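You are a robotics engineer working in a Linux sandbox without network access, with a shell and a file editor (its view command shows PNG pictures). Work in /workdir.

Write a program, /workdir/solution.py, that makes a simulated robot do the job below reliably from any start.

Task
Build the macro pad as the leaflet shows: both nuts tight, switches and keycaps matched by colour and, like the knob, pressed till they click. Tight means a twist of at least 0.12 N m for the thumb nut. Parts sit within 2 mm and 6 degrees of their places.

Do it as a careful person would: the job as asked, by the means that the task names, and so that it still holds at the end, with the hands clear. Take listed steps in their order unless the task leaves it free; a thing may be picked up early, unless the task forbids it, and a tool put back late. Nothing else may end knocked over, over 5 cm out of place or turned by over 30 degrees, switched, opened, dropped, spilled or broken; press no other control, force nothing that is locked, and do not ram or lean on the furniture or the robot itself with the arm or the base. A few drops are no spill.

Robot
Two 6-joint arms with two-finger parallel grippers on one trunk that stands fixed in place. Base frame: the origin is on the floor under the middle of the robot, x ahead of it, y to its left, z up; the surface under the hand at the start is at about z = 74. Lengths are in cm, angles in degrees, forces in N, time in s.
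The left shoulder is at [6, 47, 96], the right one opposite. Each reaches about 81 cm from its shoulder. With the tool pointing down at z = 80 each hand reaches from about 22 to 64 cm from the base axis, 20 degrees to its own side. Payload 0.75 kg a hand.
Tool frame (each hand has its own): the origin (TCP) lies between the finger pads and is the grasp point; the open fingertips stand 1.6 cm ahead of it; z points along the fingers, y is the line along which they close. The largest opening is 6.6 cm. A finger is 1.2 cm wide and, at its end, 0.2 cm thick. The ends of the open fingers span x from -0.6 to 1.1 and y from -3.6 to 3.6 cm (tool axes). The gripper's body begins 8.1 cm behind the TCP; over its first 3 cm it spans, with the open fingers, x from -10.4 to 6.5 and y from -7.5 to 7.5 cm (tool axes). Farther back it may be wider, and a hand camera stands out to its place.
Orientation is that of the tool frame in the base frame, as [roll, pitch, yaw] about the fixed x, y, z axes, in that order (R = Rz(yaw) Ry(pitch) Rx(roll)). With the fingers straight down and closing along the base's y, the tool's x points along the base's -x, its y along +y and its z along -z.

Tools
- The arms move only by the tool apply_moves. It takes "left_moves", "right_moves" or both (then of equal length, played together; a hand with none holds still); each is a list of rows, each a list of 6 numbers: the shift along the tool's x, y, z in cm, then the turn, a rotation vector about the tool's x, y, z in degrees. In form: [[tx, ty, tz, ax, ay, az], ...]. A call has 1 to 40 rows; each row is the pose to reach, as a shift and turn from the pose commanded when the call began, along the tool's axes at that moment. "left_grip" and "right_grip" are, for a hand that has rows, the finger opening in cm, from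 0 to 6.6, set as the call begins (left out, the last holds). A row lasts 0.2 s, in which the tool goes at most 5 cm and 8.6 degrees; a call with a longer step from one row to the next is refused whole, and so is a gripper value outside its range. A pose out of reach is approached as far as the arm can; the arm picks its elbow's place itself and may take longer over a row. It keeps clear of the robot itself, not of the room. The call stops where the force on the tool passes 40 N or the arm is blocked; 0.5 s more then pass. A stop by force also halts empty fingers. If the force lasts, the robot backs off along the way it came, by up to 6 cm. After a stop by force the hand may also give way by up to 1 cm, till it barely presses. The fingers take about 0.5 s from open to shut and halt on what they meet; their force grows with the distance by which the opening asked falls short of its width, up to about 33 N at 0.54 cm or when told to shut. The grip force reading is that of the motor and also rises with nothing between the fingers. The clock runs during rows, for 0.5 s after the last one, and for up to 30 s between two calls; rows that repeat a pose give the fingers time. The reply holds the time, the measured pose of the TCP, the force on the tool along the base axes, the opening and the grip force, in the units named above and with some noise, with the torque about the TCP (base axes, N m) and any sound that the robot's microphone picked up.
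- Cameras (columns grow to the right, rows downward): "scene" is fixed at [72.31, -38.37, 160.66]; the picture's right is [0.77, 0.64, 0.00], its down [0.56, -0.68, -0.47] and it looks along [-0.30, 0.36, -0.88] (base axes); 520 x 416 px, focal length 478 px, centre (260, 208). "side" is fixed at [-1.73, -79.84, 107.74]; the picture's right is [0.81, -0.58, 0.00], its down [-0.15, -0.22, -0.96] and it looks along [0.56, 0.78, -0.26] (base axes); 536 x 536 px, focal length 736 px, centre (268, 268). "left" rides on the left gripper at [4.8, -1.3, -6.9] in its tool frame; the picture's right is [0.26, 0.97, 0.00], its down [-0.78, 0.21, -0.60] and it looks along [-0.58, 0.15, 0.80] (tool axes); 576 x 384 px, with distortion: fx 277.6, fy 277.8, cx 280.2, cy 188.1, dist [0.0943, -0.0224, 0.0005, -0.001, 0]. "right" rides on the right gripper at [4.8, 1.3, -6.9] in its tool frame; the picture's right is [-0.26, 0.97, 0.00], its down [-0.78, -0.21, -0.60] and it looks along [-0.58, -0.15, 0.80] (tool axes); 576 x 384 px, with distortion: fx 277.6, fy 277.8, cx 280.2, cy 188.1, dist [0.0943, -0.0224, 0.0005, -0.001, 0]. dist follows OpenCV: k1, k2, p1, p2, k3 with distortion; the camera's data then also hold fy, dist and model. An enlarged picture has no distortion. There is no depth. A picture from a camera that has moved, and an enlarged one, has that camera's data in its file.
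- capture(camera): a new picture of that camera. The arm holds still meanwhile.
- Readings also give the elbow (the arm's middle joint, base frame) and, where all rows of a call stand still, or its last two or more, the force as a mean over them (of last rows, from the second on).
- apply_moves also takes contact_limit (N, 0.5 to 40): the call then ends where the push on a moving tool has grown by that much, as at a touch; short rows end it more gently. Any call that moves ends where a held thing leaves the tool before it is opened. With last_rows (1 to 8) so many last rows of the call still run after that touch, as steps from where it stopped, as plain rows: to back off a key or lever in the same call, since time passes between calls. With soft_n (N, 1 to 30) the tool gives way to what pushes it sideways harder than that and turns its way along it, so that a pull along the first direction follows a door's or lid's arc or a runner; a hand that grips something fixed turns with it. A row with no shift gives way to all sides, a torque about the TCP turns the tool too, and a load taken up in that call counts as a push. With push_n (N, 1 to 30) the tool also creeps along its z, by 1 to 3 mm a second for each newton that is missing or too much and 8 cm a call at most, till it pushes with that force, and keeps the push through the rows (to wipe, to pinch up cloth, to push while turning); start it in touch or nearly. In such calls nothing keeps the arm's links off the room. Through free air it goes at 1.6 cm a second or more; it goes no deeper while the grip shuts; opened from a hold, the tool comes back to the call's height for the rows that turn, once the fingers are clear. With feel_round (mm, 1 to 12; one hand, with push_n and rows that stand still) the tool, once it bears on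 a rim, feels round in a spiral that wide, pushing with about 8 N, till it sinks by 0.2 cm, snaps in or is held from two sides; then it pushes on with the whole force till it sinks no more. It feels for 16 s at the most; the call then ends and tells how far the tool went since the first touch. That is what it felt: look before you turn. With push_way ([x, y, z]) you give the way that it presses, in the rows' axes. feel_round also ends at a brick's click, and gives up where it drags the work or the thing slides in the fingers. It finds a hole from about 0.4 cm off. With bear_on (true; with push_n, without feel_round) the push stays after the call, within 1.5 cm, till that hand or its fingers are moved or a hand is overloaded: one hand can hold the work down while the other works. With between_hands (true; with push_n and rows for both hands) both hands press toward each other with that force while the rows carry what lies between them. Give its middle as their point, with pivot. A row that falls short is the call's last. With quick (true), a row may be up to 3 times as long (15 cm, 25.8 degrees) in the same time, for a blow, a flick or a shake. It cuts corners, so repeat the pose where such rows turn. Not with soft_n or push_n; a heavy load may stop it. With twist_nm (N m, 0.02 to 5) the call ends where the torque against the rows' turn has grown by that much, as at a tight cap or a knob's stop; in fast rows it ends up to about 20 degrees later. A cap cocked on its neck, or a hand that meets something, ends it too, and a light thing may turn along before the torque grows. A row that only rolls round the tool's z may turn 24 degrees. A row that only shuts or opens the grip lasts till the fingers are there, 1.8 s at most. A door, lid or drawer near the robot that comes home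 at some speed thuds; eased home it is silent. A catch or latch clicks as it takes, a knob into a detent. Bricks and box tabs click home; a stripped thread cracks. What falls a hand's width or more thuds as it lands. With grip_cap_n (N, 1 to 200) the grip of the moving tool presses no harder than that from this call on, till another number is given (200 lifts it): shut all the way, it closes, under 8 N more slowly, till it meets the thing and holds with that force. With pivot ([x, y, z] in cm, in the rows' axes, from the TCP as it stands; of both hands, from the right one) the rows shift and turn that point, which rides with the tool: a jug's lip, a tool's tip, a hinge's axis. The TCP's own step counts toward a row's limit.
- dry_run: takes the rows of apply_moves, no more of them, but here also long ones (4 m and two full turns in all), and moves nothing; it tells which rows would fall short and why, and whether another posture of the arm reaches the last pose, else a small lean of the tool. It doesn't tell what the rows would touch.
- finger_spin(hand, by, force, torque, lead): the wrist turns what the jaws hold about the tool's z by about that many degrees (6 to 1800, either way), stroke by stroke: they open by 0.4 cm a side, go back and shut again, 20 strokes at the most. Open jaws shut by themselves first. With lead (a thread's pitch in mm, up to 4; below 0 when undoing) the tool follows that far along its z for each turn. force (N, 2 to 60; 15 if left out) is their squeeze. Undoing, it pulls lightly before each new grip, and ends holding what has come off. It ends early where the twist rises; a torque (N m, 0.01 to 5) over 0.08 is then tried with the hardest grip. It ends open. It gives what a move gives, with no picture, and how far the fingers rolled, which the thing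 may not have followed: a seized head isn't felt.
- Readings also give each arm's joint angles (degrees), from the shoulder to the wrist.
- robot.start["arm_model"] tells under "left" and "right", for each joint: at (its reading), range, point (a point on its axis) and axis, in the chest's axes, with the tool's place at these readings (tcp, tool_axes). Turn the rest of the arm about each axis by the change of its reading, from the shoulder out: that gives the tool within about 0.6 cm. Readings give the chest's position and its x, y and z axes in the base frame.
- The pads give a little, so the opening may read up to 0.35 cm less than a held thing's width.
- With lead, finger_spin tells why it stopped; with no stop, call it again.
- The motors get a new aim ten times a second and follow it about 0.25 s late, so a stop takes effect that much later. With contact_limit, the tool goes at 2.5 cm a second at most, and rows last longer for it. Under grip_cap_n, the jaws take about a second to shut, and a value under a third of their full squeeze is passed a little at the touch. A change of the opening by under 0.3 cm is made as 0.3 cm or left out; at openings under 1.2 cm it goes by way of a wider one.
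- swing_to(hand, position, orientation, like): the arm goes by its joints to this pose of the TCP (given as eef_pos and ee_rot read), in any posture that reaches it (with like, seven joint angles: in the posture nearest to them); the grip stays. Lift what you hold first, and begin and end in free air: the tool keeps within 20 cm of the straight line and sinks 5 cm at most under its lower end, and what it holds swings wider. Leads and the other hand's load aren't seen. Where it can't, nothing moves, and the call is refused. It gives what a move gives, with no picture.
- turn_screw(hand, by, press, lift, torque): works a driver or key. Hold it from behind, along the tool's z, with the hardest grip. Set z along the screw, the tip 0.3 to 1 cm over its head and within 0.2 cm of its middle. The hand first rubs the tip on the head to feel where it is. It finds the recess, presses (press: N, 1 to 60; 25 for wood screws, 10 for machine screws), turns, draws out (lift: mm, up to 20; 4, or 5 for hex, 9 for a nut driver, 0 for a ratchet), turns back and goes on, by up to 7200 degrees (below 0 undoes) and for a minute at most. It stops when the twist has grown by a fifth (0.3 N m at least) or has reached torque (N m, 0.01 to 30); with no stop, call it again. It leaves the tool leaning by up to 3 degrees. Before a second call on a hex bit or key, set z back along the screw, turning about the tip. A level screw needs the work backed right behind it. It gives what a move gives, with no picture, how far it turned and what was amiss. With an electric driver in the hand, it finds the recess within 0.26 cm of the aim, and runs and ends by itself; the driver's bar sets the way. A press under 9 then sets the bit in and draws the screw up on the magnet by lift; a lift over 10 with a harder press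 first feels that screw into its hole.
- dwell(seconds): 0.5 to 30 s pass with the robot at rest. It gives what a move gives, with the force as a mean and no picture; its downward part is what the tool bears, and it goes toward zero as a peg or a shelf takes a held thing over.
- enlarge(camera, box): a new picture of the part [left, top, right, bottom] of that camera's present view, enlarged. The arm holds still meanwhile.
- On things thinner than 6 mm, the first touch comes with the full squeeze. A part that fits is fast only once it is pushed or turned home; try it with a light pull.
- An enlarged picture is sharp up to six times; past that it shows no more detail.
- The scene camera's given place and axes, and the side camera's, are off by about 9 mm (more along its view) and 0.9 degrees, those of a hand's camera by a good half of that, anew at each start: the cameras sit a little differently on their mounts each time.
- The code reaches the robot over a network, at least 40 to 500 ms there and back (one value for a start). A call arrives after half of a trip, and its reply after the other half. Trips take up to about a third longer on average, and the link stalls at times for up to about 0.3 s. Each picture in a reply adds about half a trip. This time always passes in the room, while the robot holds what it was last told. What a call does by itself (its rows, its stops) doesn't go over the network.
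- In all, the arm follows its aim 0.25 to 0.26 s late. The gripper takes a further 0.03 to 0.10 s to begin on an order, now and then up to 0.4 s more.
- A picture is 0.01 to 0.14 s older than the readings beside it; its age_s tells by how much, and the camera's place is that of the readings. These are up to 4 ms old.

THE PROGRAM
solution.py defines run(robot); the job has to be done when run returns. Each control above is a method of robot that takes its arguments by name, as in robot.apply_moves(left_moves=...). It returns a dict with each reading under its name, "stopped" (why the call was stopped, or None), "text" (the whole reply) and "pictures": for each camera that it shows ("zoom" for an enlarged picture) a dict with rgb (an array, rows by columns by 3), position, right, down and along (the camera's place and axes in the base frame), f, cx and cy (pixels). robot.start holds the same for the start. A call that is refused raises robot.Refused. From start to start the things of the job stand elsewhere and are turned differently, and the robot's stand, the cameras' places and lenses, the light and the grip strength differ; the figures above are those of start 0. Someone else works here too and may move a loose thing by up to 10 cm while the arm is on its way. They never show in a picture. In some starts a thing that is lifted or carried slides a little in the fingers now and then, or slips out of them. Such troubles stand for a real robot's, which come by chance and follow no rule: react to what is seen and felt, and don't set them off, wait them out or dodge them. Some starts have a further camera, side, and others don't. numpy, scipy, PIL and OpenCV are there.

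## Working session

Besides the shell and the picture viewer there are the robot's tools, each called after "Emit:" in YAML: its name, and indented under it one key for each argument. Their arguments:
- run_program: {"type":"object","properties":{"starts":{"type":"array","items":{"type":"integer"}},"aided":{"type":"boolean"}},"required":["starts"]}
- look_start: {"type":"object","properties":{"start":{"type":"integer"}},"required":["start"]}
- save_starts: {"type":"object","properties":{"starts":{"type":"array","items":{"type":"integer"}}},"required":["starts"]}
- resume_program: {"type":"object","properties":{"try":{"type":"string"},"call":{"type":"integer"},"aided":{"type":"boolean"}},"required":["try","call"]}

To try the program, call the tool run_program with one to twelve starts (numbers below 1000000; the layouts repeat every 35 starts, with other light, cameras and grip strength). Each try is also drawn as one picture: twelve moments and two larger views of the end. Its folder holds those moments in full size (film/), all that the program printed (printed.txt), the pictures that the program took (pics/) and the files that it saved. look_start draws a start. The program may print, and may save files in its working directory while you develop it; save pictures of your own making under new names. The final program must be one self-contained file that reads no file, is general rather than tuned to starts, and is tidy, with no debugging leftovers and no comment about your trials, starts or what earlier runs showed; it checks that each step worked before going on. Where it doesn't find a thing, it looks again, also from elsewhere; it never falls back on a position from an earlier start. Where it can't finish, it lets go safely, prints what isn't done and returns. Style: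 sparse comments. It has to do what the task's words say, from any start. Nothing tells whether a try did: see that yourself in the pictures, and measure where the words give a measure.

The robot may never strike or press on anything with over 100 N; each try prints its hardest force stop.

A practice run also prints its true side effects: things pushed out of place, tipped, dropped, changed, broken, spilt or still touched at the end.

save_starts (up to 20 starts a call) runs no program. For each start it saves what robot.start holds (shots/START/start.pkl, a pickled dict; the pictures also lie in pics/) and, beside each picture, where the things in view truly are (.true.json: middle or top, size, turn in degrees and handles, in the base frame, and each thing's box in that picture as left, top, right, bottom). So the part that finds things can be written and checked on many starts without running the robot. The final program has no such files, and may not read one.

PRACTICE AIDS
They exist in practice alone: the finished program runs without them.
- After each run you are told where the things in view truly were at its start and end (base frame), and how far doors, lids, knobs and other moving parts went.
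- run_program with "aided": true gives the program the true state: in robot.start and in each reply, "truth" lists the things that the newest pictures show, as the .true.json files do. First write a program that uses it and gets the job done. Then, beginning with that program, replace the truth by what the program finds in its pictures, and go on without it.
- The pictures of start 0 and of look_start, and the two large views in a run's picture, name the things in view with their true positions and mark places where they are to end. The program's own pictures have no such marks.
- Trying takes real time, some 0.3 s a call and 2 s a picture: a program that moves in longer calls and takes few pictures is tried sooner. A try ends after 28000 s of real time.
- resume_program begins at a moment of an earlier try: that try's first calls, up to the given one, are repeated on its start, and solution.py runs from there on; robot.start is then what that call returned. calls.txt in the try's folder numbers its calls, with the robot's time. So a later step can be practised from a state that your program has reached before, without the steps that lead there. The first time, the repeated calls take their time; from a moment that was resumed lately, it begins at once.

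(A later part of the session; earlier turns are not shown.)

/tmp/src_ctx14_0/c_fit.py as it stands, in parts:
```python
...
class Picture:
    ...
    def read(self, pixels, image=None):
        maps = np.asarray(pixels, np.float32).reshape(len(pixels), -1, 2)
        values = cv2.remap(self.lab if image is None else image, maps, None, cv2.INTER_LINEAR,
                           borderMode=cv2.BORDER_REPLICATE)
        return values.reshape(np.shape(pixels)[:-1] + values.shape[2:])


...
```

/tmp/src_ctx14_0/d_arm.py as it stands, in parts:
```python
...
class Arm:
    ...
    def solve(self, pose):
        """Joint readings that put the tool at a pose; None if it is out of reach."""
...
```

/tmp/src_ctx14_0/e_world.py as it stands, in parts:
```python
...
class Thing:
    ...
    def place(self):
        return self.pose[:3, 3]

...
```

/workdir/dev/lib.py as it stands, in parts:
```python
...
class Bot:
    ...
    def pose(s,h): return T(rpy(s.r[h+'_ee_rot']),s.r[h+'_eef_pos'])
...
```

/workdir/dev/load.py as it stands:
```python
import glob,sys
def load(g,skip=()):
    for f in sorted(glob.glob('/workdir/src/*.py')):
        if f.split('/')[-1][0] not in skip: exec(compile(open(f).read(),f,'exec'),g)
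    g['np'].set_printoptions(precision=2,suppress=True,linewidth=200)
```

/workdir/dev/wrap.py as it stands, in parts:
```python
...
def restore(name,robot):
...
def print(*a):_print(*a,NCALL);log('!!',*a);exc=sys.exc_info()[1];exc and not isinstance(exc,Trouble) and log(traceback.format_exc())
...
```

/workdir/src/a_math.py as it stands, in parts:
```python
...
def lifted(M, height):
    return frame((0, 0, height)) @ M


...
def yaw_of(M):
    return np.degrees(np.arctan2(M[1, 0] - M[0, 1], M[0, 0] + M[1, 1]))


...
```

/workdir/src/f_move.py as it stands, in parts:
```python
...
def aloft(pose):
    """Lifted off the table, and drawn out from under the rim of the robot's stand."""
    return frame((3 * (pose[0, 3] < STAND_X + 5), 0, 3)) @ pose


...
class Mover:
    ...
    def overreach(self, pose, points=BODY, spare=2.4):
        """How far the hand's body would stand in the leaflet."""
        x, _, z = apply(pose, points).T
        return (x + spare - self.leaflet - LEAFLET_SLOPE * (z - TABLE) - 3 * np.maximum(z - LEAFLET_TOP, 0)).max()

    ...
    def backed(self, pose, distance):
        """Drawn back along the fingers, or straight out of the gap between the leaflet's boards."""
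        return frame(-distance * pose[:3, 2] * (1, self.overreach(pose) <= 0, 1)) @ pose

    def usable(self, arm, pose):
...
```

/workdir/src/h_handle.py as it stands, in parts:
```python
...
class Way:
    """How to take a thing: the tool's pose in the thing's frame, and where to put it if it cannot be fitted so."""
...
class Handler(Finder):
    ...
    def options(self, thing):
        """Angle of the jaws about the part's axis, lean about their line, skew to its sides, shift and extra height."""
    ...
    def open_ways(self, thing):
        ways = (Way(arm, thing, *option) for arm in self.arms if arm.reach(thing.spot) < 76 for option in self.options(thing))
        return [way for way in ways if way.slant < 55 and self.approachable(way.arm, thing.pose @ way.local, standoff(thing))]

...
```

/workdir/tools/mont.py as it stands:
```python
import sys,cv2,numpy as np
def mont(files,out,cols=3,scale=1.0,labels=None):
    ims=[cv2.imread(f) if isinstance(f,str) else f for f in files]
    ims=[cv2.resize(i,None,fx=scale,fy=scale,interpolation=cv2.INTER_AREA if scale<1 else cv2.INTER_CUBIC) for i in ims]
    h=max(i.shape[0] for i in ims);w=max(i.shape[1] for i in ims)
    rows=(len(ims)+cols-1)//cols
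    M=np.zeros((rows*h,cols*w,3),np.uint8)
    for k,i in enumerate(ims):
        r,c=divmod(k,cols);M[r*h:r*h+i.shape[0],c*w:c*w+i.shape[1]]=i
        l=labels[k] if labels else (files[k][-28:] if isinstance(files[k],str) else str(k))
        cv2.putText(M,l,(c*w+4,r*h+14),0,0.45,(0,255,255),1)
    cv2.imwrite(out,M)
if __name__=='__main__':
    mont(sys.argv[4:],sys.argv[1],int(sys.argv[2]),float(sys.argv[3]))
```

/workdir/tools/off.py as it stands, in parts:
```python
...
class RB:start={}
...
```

Emit:
run_program:
  starts: [253,254,255,256,257,258,259,260,261,262,263,264]

```text
start 253: the program ran to its end; ended at 2175 s after 1343 calls; force stops 0; side effects: none; picture: runs/061_start253/film.png
truly, at the start (base frame, cm): macro pad case middle [48.8, 15.9, 75.6], turned -104.0 degrees; circuit board middle [37.0, 16.1, 75.9], turned -99.0 degrees; switch plate middle [44.7, 34.0, 75.5], turned -88.0 degrees; thumb nut middle [35.2, 21.2, 74.5], turned 47.0 degrees; thumb nut middle [35.2, 3.7, 74.5], turned -76.0 degrees; pad switch middle [40.5, 2.1, 74.8], turned -111.0 degrees; pad switch middle [23.1, -1.7, 74.8], turned -13.0 degrees; pad switch middle [37.3, -12.6, 74.8], turned 3.0 degrees; pad switch middle [31.9, -17.5, 74.8], turned 0.0 degrees; pad switch middle [40.7, 7.7, 74.8], turned -70.0 degrees; pad switch middle [37.5, -2.5, 74.8], turned -91.0 degrees; pad switch middle [42.4, -2.6, 74.8], turned -47.0 degrees; pad keycap middle [46.9, -0.6, 74.6], turned 139.0 degrees; pad keycap middle [42.3, -9.2, 74.6], turned -87.0 degrees; pad keycap middle [51.2, -11.1, 74.6], turned -108.0 degrees; pad keycap middle [54.7, -22.5, 74.6], turned 151.0 degrees
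truly, at the end (base frame, cm): macro pad case middle [47.5, 16.5, 75.6], turned -93.0 degrees; circuit board middle [47.8, 16.4, 76.5], turned -93.0 degrees; switch plate middle [47.6, 16.5, 76.0], turned -93.0 degrees; thumb nut middle [47.2, 10.1, 76.8], turned 44.0 degrees; thumb nut middle [47.9, 22.9, 76.8], turned -62.0 degrees; pad switch middle [46.2, 20.4, 76.6], turned 177.0 degrees; pad switch middle [49.4, 20.3, 76.6], turned 177.0 degrees; pad switch middle [45.8, 12.6, 76.6], turned -3.0 degrees; pad switch middle [46.0, 17.8, 76.6], turned -93.0 degrees; pad switch middle [49.1, 15.1, 76.6], turned -93.0 degrees; pad switch middle [45.9, 15.2, 76.6], turned -3.0 degrees; pad switch middle [49.2, 17.7, 76.6], turned -93.0 degrees; pad keycap middle [45.9, 15.2, 77.5], turned 86.0 degrees; pad keycap middle [49.1, 15.1, 77.5], turned -93.0 degrees; pad keycap middle [46.0, 17.8, 77.5], turned 177.0 degrees; pad keycap middle [49.4, 20.3, 77.5], turned -3.0 degrees
The macro pad is built.

start 254: the program ran to its end; ended at 2437 s after 1404 calls; force stops 0; side effects: none; picture: runs/061_start254/film.png
truly, at the start (base frame, cm): macro pad case middle [45.2, 9.4, 75.6], turned -93.0 degrees; circuit board middle [29.7, 7.2, 75.3], turned 111.0 degrees; switch plate middle [51.9, 28.8, 75.5], turned -85.0 degrees; thumb nut middle [35.1, 24.6, 74.5], turned 125.0 degrees; thumb nut middle [36.5, 17.4, 74.5], turned 55.0 degrees; pad switch middle [42.6, -1.8, 74.8], turned -7.0 degrees; pad switch middle [38.7, -9.7, 74.8], turned -99.0 degrees; pad switch middle [23.9, -6.4, 74.8], turned -143.0 degrees; pad switch middle [25.1, -11.7, 74.8], turned 126.0 degrees; pad switch middle [55.6, -3.4, 74.8], turned -6.0 degrees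; pad switch middle [33.6, -7.6, 74.8], turned -77.0 degrees; pad switch middle [39.1, -17.5, 74.8], turned 7.0 degrees; pad keycap middle [38.0, 0.7, 74.6], turned 42.0 degrees; pad keycap middle [50.1, -3.8, 74.6], turned 90.0 degrees; pad keycap middle [44.6, -16.3, 74.6], turned -110.0 degrees; pad keycap middle [54.9, -22.8, 74.6], turned -71.0 degrees
truly, at the end (base frame, cm): macro pad case middle [42.2, 10.9, 75.6], turned -117.0 degrees; circuit board middle [42.5, 10.7, 76.5], turned -117.0 degrees; switch plate middle [42.2, 10.9, 76.0], turned -117.0 degrees; thumb nut middle [39.3, 5.2, 76.8], turned 108.0 degrees; thumb nut middle [45.1, 16.6, 76.8], turned -166.0 degrees; pad switch middle [42.5, 15.1, 76.6], turned -117.0 degrees; pad switch middle [45.4, 13.6, 76.6], turned 153.0 degrees; pad switch middle [39.0, 8.1, 76.6], turned 63.0 degrees; pad switch middle [41.4, 12.7, 76.6], turned 63.0 degrees; pad switch middle [43.0, 9.0, 76.6], turned -27.0 degrees; pad switch middle [40.2, 10.4, 76.6], turned -117.0 degrees; pad switch middle [44.2, 11.3, 76.6], turned -27.0 degrees; pad keycap middle [40.2, 10.4, 77.5], turned -27.0 degrees; pad keycap middle [43.0, 9.0, 77.5], turned 63.0 degrees; pad keycap middle [41.4, 12.7, 77.5], turned 153.0 degrees; pad keycap middle [45.4, 13.6, 77.5], turned -117.0 degrees
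The macro pad is built.

start 255: the program ran to its end; ended at 1915 s after 1124 calls; force stops 0; side effects: none; picture: runs/061_start255/film.png
truly, at the start (base frame, cm): macro pad case middle [48.6, 20.9, 75.6], turned -83.0 degrees; circuit board middle [37.1, 43.2, 76.5], turned 30.0 degrees; switch plate middle [46.5, 43.4, 75.5], turned -72.0 degrees; thumb nut middle [36.4, 19.9, 74.5], turned 148.0 degrees; thumb nut middle [31.5, 22.8, 74.5], turned -73.0 degrees; pad switch middle [26.8, 13.4, 74.8], turned -143.0 degrees; pad switch middle [44.6, -8.8, 74.8], turned 147.0 degrees; pad switch middle [40.7, -4.0, 74.8], turned -94.0 degrees; pad switch middle [41.9, -12.9, 74.8], turned -122.0 degrees; pad switch middle [39.5, 6.3, 74.8], turned 128.0 degrees; pad switch middle [32.7, 3.3, 74.8], turned -57.0 degrees; pad switch middle [44.9, 4.6, 74.8], turned -81.0 degrees; pad keycap middle [40.1, 10.6, 74.6], turned -116.0 degrees; pad keycap middle [46.2, 8.7, 74.6], turned -81.0 degrees; pad keycap middle [38.3, 0.1, 74.6], turned -128.0 degrees; pad keycap middle [51.0, -6.6, 74.6], turned -125.0 degrees
truly, at the end (base frame, cm): macro pad case middle [48.2, 20.8, 75.6], turned -83.0 degrees; circuit board middle [48.4, 20.8, 76.5], turned -83.0 degrees; switch plate middle [48.2, 20.8, 76.0], turned -84.0 degrees; thumb nut middle [49.0, 14.5, 76.8], turned -9.0 degrees; thumb nut middle [47.5, 27.2, 76.8], turned -53.0 degrees; pad switch middle [46.1, 24.5, 76.6], turned -174.0 degrees; pad switch middle [49.3, 24.8, 76.6], turned 96.0 degrees; pad switch middle [47.0, 16.7, 76.6], turned -174.0 degrees; pad switch middle [46.4, 21.9, 76.6], turned -173.0 degrees; pad switch middle [49.9, 19.6, 76.6], turned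 96.0 degrees; pad switch middle [46.7, 19.3, 76.6], turned -83.0 degrees; pad switch middle [49.6, 22.2, 76.6], turned -84.0 degrees; pad keycap middle [46.7, 19.3, 77.5], turned -173.0 degrees; pad keycap middle [49.9, 19.6, 77.5], turned -84.0 degrees; pad keycap middle [46.4, 21.9, 77.5], turned -173.0 degrees; pad keycap middle [49.3, 24.8, 77.5], turned -173.0 degrees
The macro pad is built.

start 256: the program ran to its end; ended at 2241 s after 1283 calls; force stops 0; side effects: none; picture: runs/061_start256/film.png
truly, at the start (base frame, cm): macro pad case middle [52.4, 13.8, 75.6], turned -162.0 degrees; circuit board middle [45.5, 36.6, 76.1], turned -55.0 degrees; switch plate middle [54.5, 31.6, 75.5], turned -67.0 degrees; thumb nut middle [33.7, 15.8, 74.5], turned 158.0 degrees; thumb nut middle [31.2, 4.8, 74.5], turned 60.0 degrees; pad switch middle [39.6, 4.3, 74.8], turned -177.0 degrees; pad switch middle [40.3, -10.1, 74.8], turned 7.0 degrees; pad switch middle [44.4, -8.9, 74.8], turned -84.0 degrees; pad switch middle [40.6, -28.4, 74.8], turned 169.0 degrees; pad switch middle [54.5, 0.6, 74.8], turned -71.0 degrees; pad switch middle [45.9, -3.6, 74.8], turned -115.0 degrees; pad switch middle [48.0, -17.7, 74.8], turned -75.0 degrees; pad keycap middle [48.2, 4.1, 74.6], turned -93.0 degrees; pad keycap middle [59.1, 0.5, 74.6], turned -24.0 degrees; pad keycap middle [45.7, -12.5, 74.6], turned -78.0 degrees; pad keycap middle [55.0, -30.5, 74.6], turned -37.0 degrees
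truly, at the end (base frame, cm): macro pad case middle [47.1, 15.3, 75.6], turned -149.0 degrees; circuit board middle [47.2, 15.0, 76.5], turned -149.0 degrees; switch plate middle [47.2, 15.2, 76.0], turned -149.0 degrees; thumb nut middle [41.6, 12.0, 76.8], turned 150.0 degrees; thumb nut middle [52.6, 18.6, 76.8], turned 86.0 degrees; pad switch middle [49.7, 18.6, 76.6], turned -59.0 degrees; pad switch middle [51.3, 15.9, 76.6], turned 121.0 degrees; pad switch middle [43.0, 14.6, 76.6], turned 31.0 degrees; pad switch middle [47.4, 17.3, 76.6], turned -59.0 degrees; pad switch middle [46.9, 13.2, 76.6], turned -58.0 degrees; pad switch middle [45.2, 15.9, 76.6], turned -59.0 degrees; pad switch middle [49.1, 14.5, 76.6], turned 31.0 degrees; pad keycap middle [45.2, 15.9, 77.5], turned -59.0 degrees; pad keycap middle [46.9, 13.2, 77.5], turned 121.0 degrees; pad keycap middle [47.4, 17.3, 77.5], turned 31.0 degrees; pad keycap middle [51.3, 15.9, 77.5], turned 30.0 degrees
The macro pad is built.

start 257: the program ran to its end; ended at 2588 s after 1416 calls; force stops 0; side effects: none; picture: runs/061_start257/film.png
truly, at the start (base frame, cm): macro pad case middle [53.8, 10.6, 75.6], turned 90.0 degrees; circuit board middle [37.2, 24.4, 75.3], turned -135.0 degrees; switch plate middle [56.3, 28.5, 75.5], turned -90.0 degrees; thumb nut middle [47.1, 7.4, 74.5], turned 124.0 degrees; thumb nut middle [38.2, 6.8, 74.5], turned 93.0 degrees; pad switch middle [41.9, 9.0, 74.8], turned -131.0 degrees; pad switch middle [31.3, -5.1, 74.8], turned -96.0 degrees; pad switch middle [44.4, -8.5, 74.8], turned 69.0 degrees; pad switch middle [39.5, -22.5, 74.8], turned -38.0 degrees; pad switch middle [38.9, -1.5, 74.8], turned -156.0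 degrees; pad switch middle [43.3, -13.5, 74.8], turned -103.0 degrees; pad switch middle [46.0, -20.5, 74.8], turned -144.0 degrees; pad keycap middle [51.7, -1.0, 74.6], turned -70.0 degrees; pad keycap middle [51.5, -7.1, 74.6], turned -104.0 degrees; pad keycap middle [54.8, -16.2, 74.6], turned -125.0 degrees; pad keycap middle [60.9, -18.4, 74.6], turned -119.0 degrees
truly, at the end (base frame, cm): macro pad case middle [41.5, 9.0, 75.6], turned 32.0 degrees; circuit board middle [41.3, 9.3, 76.5], turned 32.0 degrees; switch plate middle [41.5, 9.1, 76.0], turned 32.0 degrees; thumb nut middle [36.1, 5.6, 76.8], turned 164.0 degrees; thumb nut middle [46.9, 12.4, 76.8], turned 89.0 degrees; pad switch middle [39.0, 5.6, 76.6], turned -58.0 degrees; pad switch middle [37.3, 8.3, 76.6], turned 33.0 degrees; pad switch middle [45.6, 9.8, 76.6], turned 122.0 degrees; pad switch middle [41.2, 7.0, 76.6], turned 32.0 degrees; pad switch middle [41.7, 11.1, 76.6], turned -58.0 degrees; pad switch middle [43.4, 8.4, 76.6], turned -147.0 degrees; pad switch middle [39.5, 9.7, 76.6], turned -58.0 degrees; pad keycap middle [43.4, 8.4, 77.5], turned 123.0 degrees; pad keycap middle [41.7, 11.1, 77.5], turned 32.0 degrees; pad keycap middle [41.2, 7.0, 77.5], turned 32.0 degrees; pad keycap middle [37.3, 8.3, 77.5], turned 123.0 degrees
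the green switch: the fingers do not get down beside the part
The macro pad is built.

start 258: the program ran to its end; ended at 1928 s after 1018 calls; force stops 0; side effects: none; picture: runs/061_start258/film.png
truly, at the start (base frame, cm): macro pad case middle [52.6, 12.8, 75.6], turned -85.0 degrees; circuit board middle [38.4, 23.9, 75.3], turned -78.0 degrees; switch plate middle [54.0, 33.0, 75.5], turned -97.0 degrees; thumb nut middle [44.0, 11.3, 74.5], turned -20.0 degrees; thumb nut middle [32.4, 15.1, 74.5], turned -146.0 degrees; pad switch middle [36.6, 12.9, 74.8], turned -159.0 degrees; pad switch middle [41.2, -2.6, 74.8], turned -18.0 degrees; pad switch middle [40.6, -14.2, 74.8], turned -87.0 degrees; pad switch middle [37.8, -9.0, 74.8], turned -62.0 degrees; pad switch middle [35.9, 5.5, 74.8], turned -1.0 degrees; pad switch middle [41.0, 3.4, 74.8], turned 109.0 degrees; pad switch middle [46.6, -14.6, 74.8], turned -40.0 degrees; pad keycap middle [53.9, -0.8, 74.6], turned 152.0 degrees; pad keycap middle [53.2, -5.5, 74.6], turned -109.0 degrees; pad keycap middle [49.0, -0.8, 74.6], turned -116.0 degrees; pad keycap middle [55.6, -20.4, 74.6], turned -146.0 degrees
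truly, at the end (base frame, cm): macro pad case middle [47.3, 15.5, 75.6], turned -128.0 degrees; circuit board middle [47.5, 15.3, 76.5], turned -129.0 degrees; switch plate middle [47.2, 15.5, 76.0], turned -128.0 degrees; thumb nut middle [51.2, 20.5, 76.8], turned -50.0 degrees; thumb nut middle [43.3, 10.5, 76.8], turned -143.0 degrees; pad switch middle [48.3, 19.5, 76.6], turned -38.0 degrees; pad switch middle [50.9, 17.5, 76.6], turned 52.0 degrees; pad switch middle [43.5, 13.4, 76.6], turned -128.0 degrees; pad switch middle [46.7, 17.5, 76.6], turned 52.0 degrees; pad switch middle [47.6, 13.5, 76.6], turned -38.0 degrees; pad switch middle [45.1, 15.4, 76.6], turned 52.0 degrees; pad switch middle [49.2, 15.5, 76.6], turned 52.0 degrees; pad keycap middle [53.9, -0.8, 74.6], turned 152.0 degrees; pad keycap middle [47.6, 13.5, 77.5], turned 142.0 degrees; pad keycap middle [49.0, -0.8, 74.6], turned -116.0 degrees; pad keycap middle [50.9, 17.5, 77.5], turned -38.0 degrees
the pink cap: no way to take the pink cap
the pink cap: no way to take the pink cap
the pink cap: no way to take the pink cap
the pink cap: no way to take the pink cap
the pink cap: no way to take the pink cap
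the pink cap: no way to take the pink cap
the pink cap: no way to take the pink cap
the pink cap: no way to take the pink cap
Not done: the pink cap, the purple cap, the blue cap, the green cap, the knob

start 259: the program ran to its end; ended at 2730 s after 1461 calls; force stops 0; side effects: none; picture: runs/061_start259/film.png
truly, at the start (base frame, cm): macro pad case middle [46.0, 13.2, 75.6], turned -88.0 degrees; circuit board middle [36.8, 39.6, 76.2], turned -107.0 degrees; switch plate middle [50.5, 37.6, 75.5], turned -92.0 degrees; thumb nut middle [38.6, 23.6, 74.5], turned 144.0 degrees; thumb nut middle [34.7, 13.4, 74.5], turned -116.0 degrees; pad switch middle [27.6, 10.8, 74.8], turned 132.0 degrees; pad switch middle [30.1, 3.1, 74.8], turned -26.0 degrees; pad switch middle [38.5, 4.6, 74.8], turned 167.0 degrees; pad switch middle [24.4, -11.8, 74.8], turned -12.0 degrees; pad switch middle [40.6, 0.0, 74.8], turned -9.0 degrees; pad switch middle [56.1, 1.1, 74.8], turned -78.0 degrees; pad switch middle [39.9, -6.6, 74.8], turned -85.0 degrees; pad keycap middle [56.8, 5.6, 74.6], turned -99.0 degrees; pad keycap middle [47.4, -4.1, 74.6], turned -61.0 degrees; pad keycap middle [53.4, -8.8, 74.6], turned -123.0 degrees; pad keycap middle [38.4, -14.6, 74.6], turned -92.0 degrees
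truly, at the end (base frame, cm): macro pad case middle [45.4, 14.7, 75.6], turned -89.0 degrees; circuit board middle [45.7, 14.7, 76.5], turned -89.0 degrees; switch plate middle [45.5, 14.7, 76.0], turned -89.0 degrees; thumb nut middle [45.3, 21.1, 76.8], turned 141.0 degrees; thumb nut middle [45.6, 8.3, 76.8], turned -148.0 degrees; pad switch middle [43.8, 18.5, 76.6], turned 92.0 degrees; pad switch middle [47.0, 18.6, 76.6], turned -89.0 degrees; pad switch middle [44.0, 10.7, 76.6], turned 91.0 degrees; pad switch middle [43.8, 15.9, 76.6], turned 1.0 degrees; pad switch middle [47.1, 13.4, 76.6], turned -88.0 degrees; pad switch middle [43.9, 13.3, 76.6], turned -89.0 degrees; pad switch middle [47.0, 16.0, 76.6], turned -179.0 degrees; pad keycap middle [43.9, 13.3, 77.5], turned -179.0 degrees; pad keycap middle [47.1, 13.4, 77.5], turned -88.0 degrees; pad keycap middle [43.8, 15.9, 77.5], turned -179.0 degrees; pad keycap middle [47.0, 18.6, 77.5], turned -179.0 degrees
the blue switch: stopped in row 20 (left hand): the held thing left the tool; the commanded pose is now the
The macro pad is built.

start 260: the program ran to its end; ended at 2550 s after 1574 calls; force stops 0; side effects: none; picture: runs/061_start260/film.png
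truly, at the start (base frame, cm): macro pad case middle [50.0, 5.6, 75.6], turned -82.0 degrees; circuit board middle [39.5, 2.9, 75.3], turned 72.0 degrees; switch plate middle [49.7, 31.1, 75.5], turned -105.0 degrees; thumb nut middle [41.2, 21.6, 74.5], turned 165.0 degrees; thumb nut middle [33.3, 5.8, 74.5], turned -77.0 degrees; pad switch middle [29.9, 1.4, 74.8], turned 120.0 degrees; pad switch middle [33.7, -5.7, 74.8], turned -96.0 degrees; pad switch middle [38.4, -5.5, 74.8], turned -82.0 degrees; pad switch middle [33.0, -23.7, 74.8], turned 47.0 degrees; pad switch middle [44.1, -10.6, 74.8], turned -164.0 degrees; pad switch middle [59.2, -4.0, 74.8], turned -50.0 degrees; pad switch middle [43.2, -15.8, 74.8], turned -92.0 degrees; pad keycap middle [49.4, -9.0, 74.6], turned -111.0 degrees; pad keycap middle [45.3, -6.8, 74.6], turned -142.0 degrees; pad keycap middle [55.2, -6.0, 74.6], turned -69.0 degrees; pad keycap middle [46.1, -24.3, 74.6], turned -80.0 degrees
truly, at the end (base frame, cm): macro pad case middle [43.5, 10.5, 75.6], turned -116.0 degrees; circuit board middle [43.8, 10.4, 76.5], turned -116.0 degrees; switch plate middle [43.5, 10.5, 76.0], turned -116.0 degrees; thumb nut middle [46.3, 16.3, 76.8], turned 169.0 degrees; thumb nut middle [40.7, 4.8, 76.8], turned -79.0 degrees; pad switch middle [43.8, 14.7, 76.6], turned 64.0 degrees; pad switch middle [46.7, 13.3, 76.6], turned 154.0 degrees; pad switch middle [40.4, 7.7, 76.6], turned -116.0 degrees; pad switch middle [42.6, 12.3, 76.6], turned -26.0 degrees; pad switch middle [44.4, 8.6, 76.6], turned 154.0 degrees; pad switch middle [41.5, 10.0, 76.6], turned -116.0 degrees; pad switch middle [45.5, 10.9, 76.6], turned -116.0 degrees; pad keycap middle [41.5, 10.0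, 77.5], turned 154.0 degrees; pad keycap middle [44.4, 8.6, 77.5], turned 153.0 degrees; pad keycap middle [42.6, 12.3, 77.5], turned -116.0 degrees; pad keycap middle [46.7, 13.3, 77.5], turned -116.0 degrees
The macro pad is built.

start 261: the program ran to its end; ended at 2052 s after 1237 calls; force stops 0; side effects: none; picture: runs/061_start261/film.png
truly, at the start (base frame, cm): macro pad case middle [43.8, 11.8, 75.6], turned -72.0 degrees; circuit board middle [37.6, 30.6, 76.3], turned 30.0 degrees; switch plate middle [49.6, 35.2, 75.5], turned -96.0 degrees; thumb nut middle [46.3, 24.4, 74.5], turned 32.0 degrees; thumb nut middle [30.0, 10.1, 74.5], turned -150.0 degrees; pad switch middle [31.9, -0.2, 74.8], turned -49.0 degrees; pad switch middle [37.5, -6.6, 74.8], turned 176.0 degrees; pad switch middle [42.6, -14.5, 74.8], turned 73.0 degrees; pad switch middle [38.2, -20.7, 74.8], turned -99.0 degrees; pad switch middle [40.7, -0.8, 74.8], turned -52.0 degrees; pad switch middle [36.9, -2.6, 74.8], turned -90.0 degrees; pad switch middle [43.3, -9.6, 74.8], turned -103.0 degrees; pad keycap middle [53.1, 12.6, 74.6], turned -134.0 degrees; pad keycap middle [45.3, -1.3, 74.6], turned 4.0 degrees; pad keycap middle [53.3, -9.3, 74.6], turned -123.0 degrees; pad keycap middle [49.3, -2.7, 74.6], turned 26.0 degrees
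truly, at the end (base frame, cm): macro pad case middle [41.5, 14.8, 75.6], turned -74.0 degrees; circuit board middle [41.7, 14.9, 76.5], turned -74.0 degrees; switch plate middle [41.5, 14.7, 76.0], turned -74.0 degrees; thumb nut middle [43.2, 8.6, 76.8], turned -6.0 degrees; thumb nut middle [39.8, 21.0, 76.8], turned -158.0 degrees; pad switch middle [38.9, 18.1, 76.6], turned -74.0 degrees; pad switch middle [42.0, 18.9, 76.6], turned 106.0 degrees; pad switch middle [41.0, 10.6, 76.6], turned 16.0 degrees; pad switch middle [39.6, 15.6, 76.6], turned -164.0 degrees; pad switch middle [43.4, 13.9, 76.6], turned -74.0 degrees; pad switch middle [40.3, 13.1, 76.6], turned -73.0 degrees; pad switch middle [42.7, 16.4, 76.6], turned -164.0 degrees; pad keycap middle [40.3, 13.1, 77.5], turned -74.0 degrees; pad keycap middle [43.4, 13.9, 77.5], turned 16.0 degrees; pad keycap middle [39.6, 15.6, 77.5], turned -164.0 degrees; pad keycap middle [42.0, 18.9, 77.5], turned 16.0 degrees
The macro pad is built.

start 262: the program ran to its end; ended at 2280 s after 1364 calls; force stops 0; side effects: none; picture: runs/061_start262/film.png
truly, at the start (base frame, cm): macro pad case middle [44.8, 10.6, 75.6], turned -178.0 degrees; circuit board middle [29.7, 34.5, 76.0], turned 179.0 degrees; switch plate middle [46.6, 30.0, 75.5], turned -87.0 degrees; thumb nut middle [37.8, 19.0, 74.5], turned 174.0 degrees; thumb nut middle [30.1, 2.7, 74.5], turned -150.0 degrees; pad switch middle [34.4, 1.2, 74.8], turned 142.0 degrees; pad switch middle [23.3, 4.4, 74.8], turned -22.0 degrees; pad switch middle [31.7, -2.7, 74.8], turned -88.0 degrees; pad switch middle [31.5, -15.8, 74.8], turned -119.0 degrees; pad switch middle [39.8, 1.5, 74.8], turned -39.0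 degrees; pad switch middle [47.3, 3.4, 74.8], turned 29.0 degrees; pad switch middle [39.5, -4.9, 74.8], turned -87.0 degrees; pad keycap middle [43.7, -2.9, 74.6], turned -161.0 degrees; pad keycap middle [53.3, 2.8, 74.6], turned -73.0 degrees; pad keycap middle [45.9, -12.6, 74.6], turned 113.0 degrees; pad keycap middle [38.3, -12.2, 74.6], turned 89.0 degrees
truly, at the end (base frame, cm): macro pad case middle [43.9, 12.8, 75.6], turned -161.0 degrees; circuit board middle [44.0, 12.5, 76.5], turned -161.0 degrees; switch plate middle [43.9, 12.7, 76.0], turned -161.0 degrees; thumb nut middle [37.8, 10.7, 76.8], turned 173.0 degrees; thumb nut middle [49.9, 14.9, 76.8], turned -132.0 degrees; pad switch middle [47.1, 15.5, 76.6], turned -161.0 degrees; pad switch middle [48.1, 12.5, 76.6], turned -71.0 degrees; pad switch middle [39.7, 13.0, 76.6], turned 19.0 degrees; pad switch middle [44.6, 14.7, 76.6], turned -71.0 degrees; pad switch middle [43.2, 10.8, 76.6], turned 19.0 degrees; pad switch middle [42.1, 13.8, 76.6], turned 109.0 degrees; pad switch middle [45.6, 11.6, 76.6], turned -71.0 degrees; pad keycap middle [42.1, 13.8, 77.5], turned -71.0 degrees; pad keycap middle [43.2, 10.8, 77.5], turned 19.0 degrees; pad keycap middle [44.6, 14.7, 77.5], turned -161.0 degrees; pad keycap middle [48.1, 12.5, 77.5], turned 109.0 degrees
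The macro pad is built.

start 263: the program ran to its end; ended at 2476 s after 1259 calls; force stops 0; side effects: none; picture: runs/061_start263/film.png
truly, at the start (base frame, cm): macro pad case middle [43.6, 20.0, 75.6], turned -93.0 degrees; circuit board middle [31.3, 21.2, 75.3], turned -143.0 degrees; switch plate middle [52.6, 41.4, 75.5], turned -77.0 degrees; thumb nut middle [29.5, 13.6, 74.5], turned 1.0 degrees; thumb nut middle [34.5, 9.8, 74.5], turned -13.0 degrees; pad switch middle [39.5, 4.0, 74.8], turned 99.0 degrees; pad switch middle [32.8, 4.2, 74.8], turned -87.0 degrees; pad switch middle [44.8, -9.8, 74.8], turned 55.0 degrees; pad switch middle [32.8, -3.8, 74.8], turned 104.0 degrees; pad switch middle [38.8, 9.3, 74.8], turned -114.0 degrees; pad switch middle [41.9, -4.2, 74.8], turned -87.0 degrees; pad switch middle [53.4, 6.5, 74.8], turned 75.0 degrees; pad keycap middle [48.3, 6.2, 74.6], turned -113.0 degrees; pad keycap middle [49.9, -0.8, 74.6], turned -55.0 degrees; pad keycap middle [58.3, -7.7, 74.6], turned -72.0 degrees; pad keycap middle [37.6, -2.5, 74.6], turned -72.0 degrees
truly, at the end (base frame, cm): macro pad case middle [43.4, 19.9, 75.6], turned -93.0 degrees; circuit board middle [43.7, 19.9, 76.5], turned -93.0 degrees; switch plate middle [43.4, 19.9, 76.0], turned -93.0 degrees; thumb nut middle [43.7, 26.3, 76.8], turned 14.0 degrees; thumb nut middle [43.0, 13.6, 76.8], turned 8.0 degrees; pad switch middle [41.9, 23.8, 76.6], turned 87.0 degrees; pad switch middle [45.1, 23.7, 76.6], turned -93.0 degrees; pad switch middle [41.6, 16.1, 76.6], turned -3.0 degrees; pad switch middle [41.8, 21.3, 76.6], turned 87.0 degrees; pad switch middle [44.9, 18.5, 76.6], turned 177.0 degrees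; pad switch middle [41.7, 18.7, 76.6], turned 177.0 degrees; pad switch middle [45.0, 21.1, 76.6], turned -3.0 degrees; pad keycap middle [41.7, 18.7, 77.5], turned -3.0 degrees; pad keycap middle [44.9, 18.5, 77.5], turned -93.0 degrees; pad keycap middle [41.8, 21.3, 77.5], turned -93.0 degrees; pad keycap middle [45.1, 23.7, 77.5], turned -3.0 degrees
The macro pad is built.

start 264: the program ran to its end; ended at 2296 s after 1461 calls; force stops 0; side effects: none; picture: runs/061_start264/film.png
truly, at the start (base frame, cm): macro pad case middle [47.0, 15.8, 75.6], turned 107.0 degrees; circuit board middle [38.9, 45.9, 75.3], turned 47.0 degrees; switch plate middle [49.6, 33.7, 75.5], turned -116.0 degrees; thumb nut middle [31.2, 8.7, 74.5], turned 171.0 degrees; thumb nut middle [32.6, 12.6, 74.5], turned 104.0 degrees; pad switch middle [37.8, 3.1, 74.8], turned 143.0 degrees; pad switch middle [30.0, 2.8, 74.8], turned -82.0 degrees; pad switch middle [27.6, -9.2, 74.8], turned -61.0 degrees; pad switch middle [48.7, -25.7, 74.8], turned 15.0 degrees; pad switch middle [38.6, 11.4, 74.8], turned -84.0 degrees; pad switch middle [33.7, -6.1, 74.8], turned -95.0 degrees; pad switch middle [54.5, -10.1, 74.8], turned -101.0 degrees; pad keycap middle [45.2, 2.4, 74.6], turned 21.0 degrees; pad keycap middle [46.5, -4.3, 74.6], turned -91.0 degrees; pad keycap middle [37.8, -9.9, 74.6], turned -111.0 degrees; pad keycap middle [47.7, -21.6, 74.6], turned 110.0 degrees
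truly, at the end (base frame, cm): macro pad case middle [42.6, 17.0, 75.6], turned 131.0 degrees; circuit board middle [42.5, 16.8, 76.5], turned 131.0 degrees; switch plate middle [42.7, 16.9, 76.0], turned 131.0 degrees; thumb nut middle [46.8, 12.1, 76.8], turned -177.0 degrees; thumb nut middle [38.5, 21.8, 76.8], turned 105.0 degrees; pad switch middle [46.5, 15.0, 76.6], turned 131.0 degrees; pad switch middle [44.0, 12.9, 76.6], turned -50.0 degrees; pad switch middle [41.4, 20.9, 76.6], turned -49.0 degrees; pad switch middle [44.8, 17.0, 76.6], turned 41.0 degrees; pad switch middle [40.7, 16.9, 76.6], turned -50.0 degrees; pad switch middle [43.1, 19.0, 76.6], turned -139.0 degrees; pad switch middle [42.4, 14.9, 76.6], turned -50.0 degrees; pad keycap middle [43.1, 19.0, 77.5], turned -49.0 degrees; pad keycap middle [40.7, 16.9, 77.5], turned -140.0 degrees; pad keycap middle [44.8, 17.0, 77.5], turned -139.0 degrees; pad keycap middle [44.0, 12.9, 77.5], turned 130.0 degrees
the board: the fingers do not get down beside the part
the board: stopped in row 2 (left hand): the held thing left the tool; the commanded pose is now the 
The macro pad is built.
```

```bash
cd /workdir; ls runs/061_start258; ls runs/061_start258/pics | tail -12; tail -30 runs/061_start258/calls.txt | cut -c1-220
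```

```text
calls.txt
film
film.png
pics
printed.txt
solution.py
956_zoom.json
956_zoom.png
966_zoom.json
966_zoom.png
967_zoom.json
967_zoom.png
982_zoom.json
982_zoom.png
985_zoom.json
985_zoom.png
993_zoom.json
993_zoom.png
989 1861.7 s apply_moves
990 1862.1 s enlarge
991 1863.8 s apply_moves
992 1865.4 s apply_moves
993 1869.8 s apply_moves
994 1870.2 s enlarge
995 1875.4 s apply_moves
996 1875.7 s enlarge
997 1877.3 s apply_moves
998 1878.9 s apply_moves
999 1883.4 s apply_moves
1000 1883.6 s enlarge
1001 1888.9 s apply_moves
1002 1889.2 s enlarge
1003 1890.9 s apply_moves
1004 1892.5 s apply_moves
1005 1896.9 s apply_moves
1006 1897.2 s enlarge
1007 1902.3 s apply_moves
1008 1902.6 s enlarge
1009 1904.2 s apply_moves
1010 1905.8 s apply_moves
1011 1910.2 s apply_moves
1012 1910.5 s enlarge
1013 1915.6 s apply_moves
1014 1915.9 s enlarge
1015 1917.7 s apply_moves
1016 1919.3 s apply_moves
1017 1925.5 s apply_moves
1018 1927.5 s apply_moves
```

View /workdir/runs/061_start258/film.png

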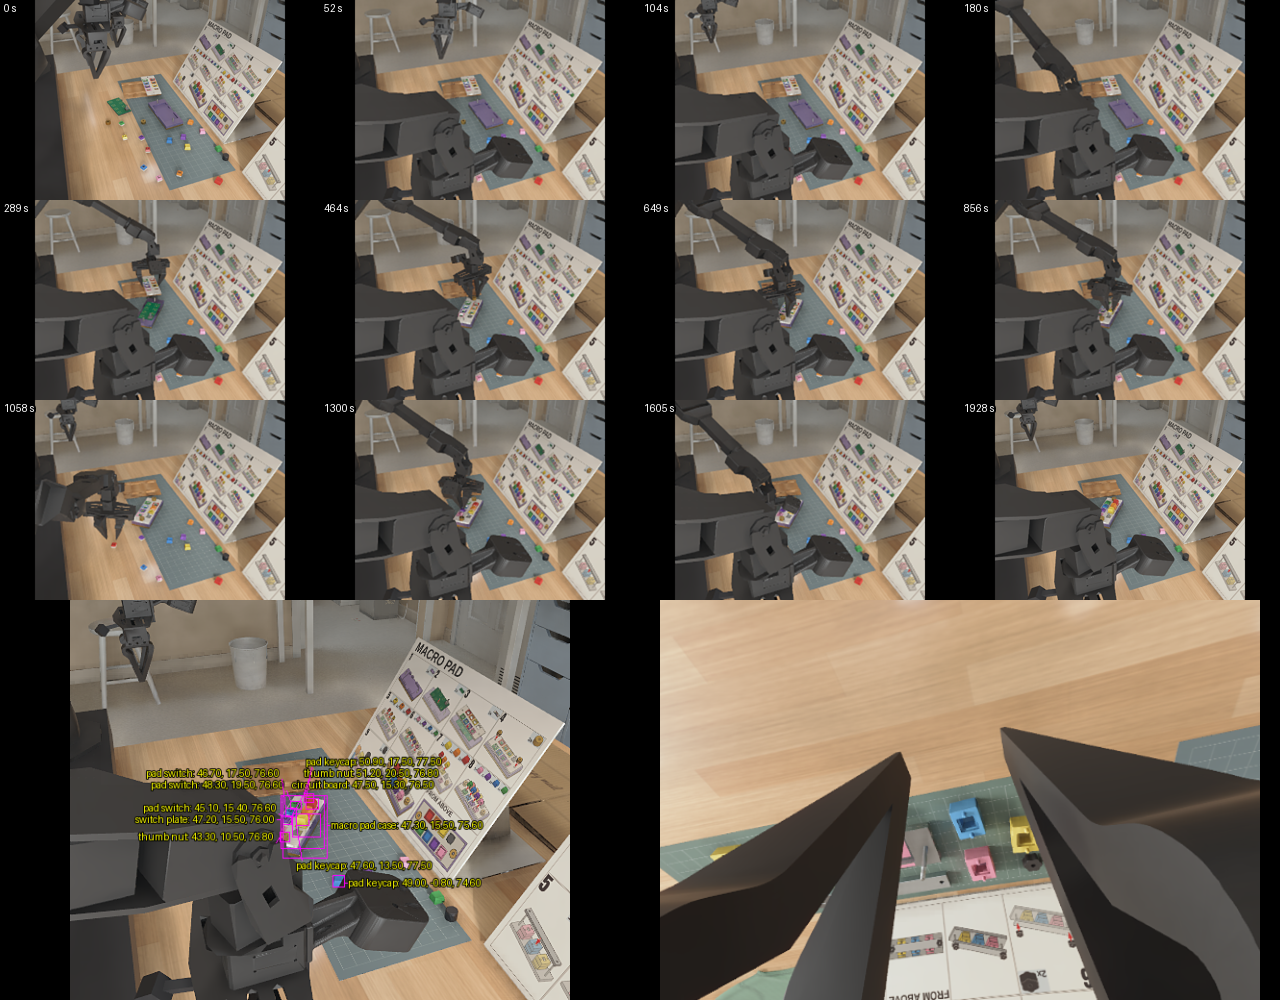

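```bash
cd /workdir; ls -d runs/*_start{13,48,83,118,153,188,223,258} 2>/dev/null; for d in runs/*_start{83,118,153,188,223}; do [ -f $d/log.txt ] && { echo $d; grep -o "pink cap \[[^|]*|\|leaflet [0-9.]*" $d/log.txt | head -2; grep "take pink cap" $d/log.txt | head -3; }; done; sed -n 925,990p runs/061_start258/calls.txt | tr '\n' ';'; cat tools/zp.py; cat tools/raw.py; ls runs/061_start258/pics | wc -l
```

```text
runs/027_start48
runs/036_start83
runs/039_start83
runs/053_start223
runs/061_start258
runs/036_start83
pink cap [61.2 -0.5] 72 0.78 |
leaflet 63.75
runs/039_start83
pink cap [61.1 -0.5] 73 0.85 |
leaflet 63.75
>> take pink cap way(right a0 l45 sl45 p0 o3.7 c7.5 [38.  8.]) [1907]
>> take pink cap way(left a270 l0 sl0 p1 o3.1 c0.1 None) [1940]
runs/053_start223
pink cap [61.3 -0.5] 73 0.84 |
leaflet 63.75
925 1739.1 s apply_moves;926 1740.7 s apply_moves;927 1742.5 s apply_moves;928 1747.3 s apply_moves;929 1747.6 s enlarge;930 1749.8 s apply_moves;931 1751.2 s apply_moves;932 1752.4 s apply_moves;933 1753.6 s apply_moves;934 1754.8 s apply_moves;935 1756.0 s apply_moves;936 1757.2 s apply_moves;937 1758.4 s apply_moves;938 1759.6 s apply_moves;939 1760.8 s apply_moves;940 1762.0 s apply_moves;941 1763.2 s apply_moves;942 1764.2 s apply_moves;943 1765.5 s apply_moves;944 1767.8 s apply_moves;945 1774.3 s apply_moves;946 1780.4 s apply_moves;947 1780.7 s enlarge;948 1784.3 s apply_moves;949 1785.7 s apply_moves;950 1786.9 s apply_moves;951 1788.5 s apply_moves;952 1790.3 s apply_moves;953 1795.7 s apply_moves;954 1796.1 s enlarge;955 1796.5 s enlarge;956 1799.2 s apply_moves;957 1800.5 s apply_moves;958 1801.7 s apply_moves;959 1802.9 s apply_moves;960 1804.2 s apply_moves;961 1805.3 s apply_moves;962 1806.5 s apply_moves;963 1807.7 s apply_moves;964 1808.9 s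 apply_moves;965 1810.5 s apply_moves;966 1812.1 s apply_moves;967 1813.7 s apply_moves;968 1815.1 s apply_moves;969 1816.3 s apply_moves;970 1818.5 s apply_moves;971 1820.5 s apply_moves;972 1820.8 s enlarge;973 1822.5 s apply_moves;974 1824.1 s apply_moves;975 1829.5 s apply_moves;976 1829.8 s enlarge;977 1835.0 s apply_moves;978 1835.3 s enlarge;979 1836.9 s apply_moves;980 1838.5 s apply_moves;981 1842.9 s apply_moves;982 1843.2 s enlarge;983 1848.3 s apply_moves;984 1848.5 s enlarge;985 1850.2 s apply_moves;986 1851.8 s apply_moves;987 1856.2 s apply_moves;988 1856.5 s enlarge;989 1861.7 s apply_moves;990 1862.1 s enlarge;import sys,re,glob
def zooms(d):
    calls=[int(l.split()[0]) for l in open(d+'/log.txt') if re.match(r'\d+ \d+s . enlar',l)]
    files=sorted(glob.glob(d+'/pics/*_zoom.png'),key=lambda f:int(f.split('/')[-1].split('_')[0]))
    return dict(zip(calls,files))
if __name__=='__main__':
    z=zooms(sys.argv[1]);print(' '.join(z[int(n)] for n in sys.argv[2:]))
# python tools/raw.py out cols scale run:call[s] ...   (s = overlay of stray, o = overlay)
import sys;sys.path.insert(0,'/workdir/tools')
import cv2,numpy as np,functools,os
from zp import zooms
Z=functools.cache(zooms)
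out,cols,sc=sys.argv[1],int(sys.argv[2]),float(sys.argv[3]);ims=[]
for a in sys.argv[4:]:
    r,c=a.split(':');d=f'/workdir/runs/{r[:3]}_start{r[4:]}'
    f=f'{d}/ov/{c}.jpg' if c[-1]=='s' else f'{d}/ov/{c[:-1]}.jpg' if c[-1]=='o' else Z(d)[int(c)]
    im=cv2.imread(f) if os.path.exists(f) else np.zeros((384,576,3),np.uint8);im=cv2.resize(im,(int(576*sc),int(384*sc)),interpolation=cv2.INTER_AREA)
    cv2.putText(im,a,(3,14),0,.45,(0,0,0),3);cv2.putText(im,a,(3,14),0,.45,(255,255,255),1);ims.append(im)
ims+=[ims[0]*0]*(-len(ims)%cols)
cv2.imwrite(out,np.vstack([np.hstack(ims[k:k+cols]) for k in range(0,len(ims),cols)]))
290
```

```bash
cd /workdir; ls runs/039_start83/*.pkl runs/053_start223/*.pkl | tr '\n' ' '; cat > /tmp/t16.py <<'E'
exec(open('/workdir/tools/off.py').read())
import glob
f=glob.glob('runs/039_start83/*_s15.pkl')[0]
job=restore(f,RB())
t=[t for t in job.loose if str(t)=='pink cap'][0]
print(t.place,yaw_of(t.pose),job.leaflet,[(str(x),x.place[:2].round(1)) for x in job.loose])
for L in (64.25,63.75,63.5,63.25,63,62.75,62.5):
    job.leaflet=L
    w=job.open_ways(t)
    print(L,[(x.arm.hand,int(x.angle),x.lean,round(x.opening,1),round(job.overreach(t.pose@x.local),1)) for x in w])
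job.leaflet=63.75
for arm in job.arms:
  for o in job.options(t):
    w=Way(arm,t,*o);p=t.pose@w.local;q=arm.solve(p)
    if q is not None and o[1]>=30:print(arm.hand,o,q.round(0),round(job.overreach(p),1),[job.usable(arm,x) for x in (p,job.backed(p,4.5),lifted(aloft(p),1))])
E
python /tmp/t16.py
```

```text
runs/039_start83/1016_s15.pkl runs/039_start83/1064_s16.pkl runs/039_start83/1136_s17.pkl runs/039_start83/1196_s18.pkl runs/039_start83/1249_s19.pkl runs/039_start83/128_s1.pkl runs/039_start83/190_s2.pkl runs/039_start83/260_s3.pkl runs/039_start83/368_s4.pkl runs/039_start83/455_s5.pkl runs/039_start83/494_s6.pkl runs/039_start83/567_s7.pkl runs/039_start83/631_s8.pkl runs/039_start83/695_s9.pkl runs/039_start83/737_s10.pkl runs/039_start83/796_s11.pkl runs/039_start83/840_s12.pkl runs/039_start83/895_s13.pkl runs/039_start83/960_s14.pkl runs/053_start223/228_s2.pkl runs/053_start223/271_s3.pkl runs/053_start223/337_s4.pkl runs/053_start223/429_s5.pkl runs/053_start223/578_s6.pkl runs/053_start223/658_s7.pkl runs/053_start223/759_s8.pkl runs/053_start223/77_s1.pkl runs/053_start223/896_s9.pkl [61.13 -0.45 74.  ] 72.94651181275933 63.75 [('blue cap', array([49.1, -0.8])), ('purple cap', array([54. , -0.8])), ('green cap', array([62. , -9.6])), ('pink cap', array([61.1, -0.5])), ('knob', array([ 61.9, -13.6]))]
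64.25 [('right', 0, 45, 3.7, np.float64(-2.9))]
63.75 [('right', 0, 45, 3.7, np.float64(-2.4))]
63.5 [('right', 0, 45, 3.7, np.float64(-2.1))]
63.25 [('right', 0, 45, 3.7, np.float64(-1.9))]
63 [('right', 0, 45, 3.7, np.float64(-1.6))]
62.75 [('right', 0, 45, 3.7, np.float64(-1.4))]
62.5 [('right', 0, 45, 3.7, np.float64(-1.1))]
left (np.int64(270), 45, -24, 0, 0) [41. 69. 44. -1. 23.  0.] -3.5 [False, np.True_, np.True_]
right (np.int64(0), 45, -24, 0, 0) [ 39.  67.  46.  18.  22. -25.] -2.4 [np.True_, np.True_, np.True_]
```

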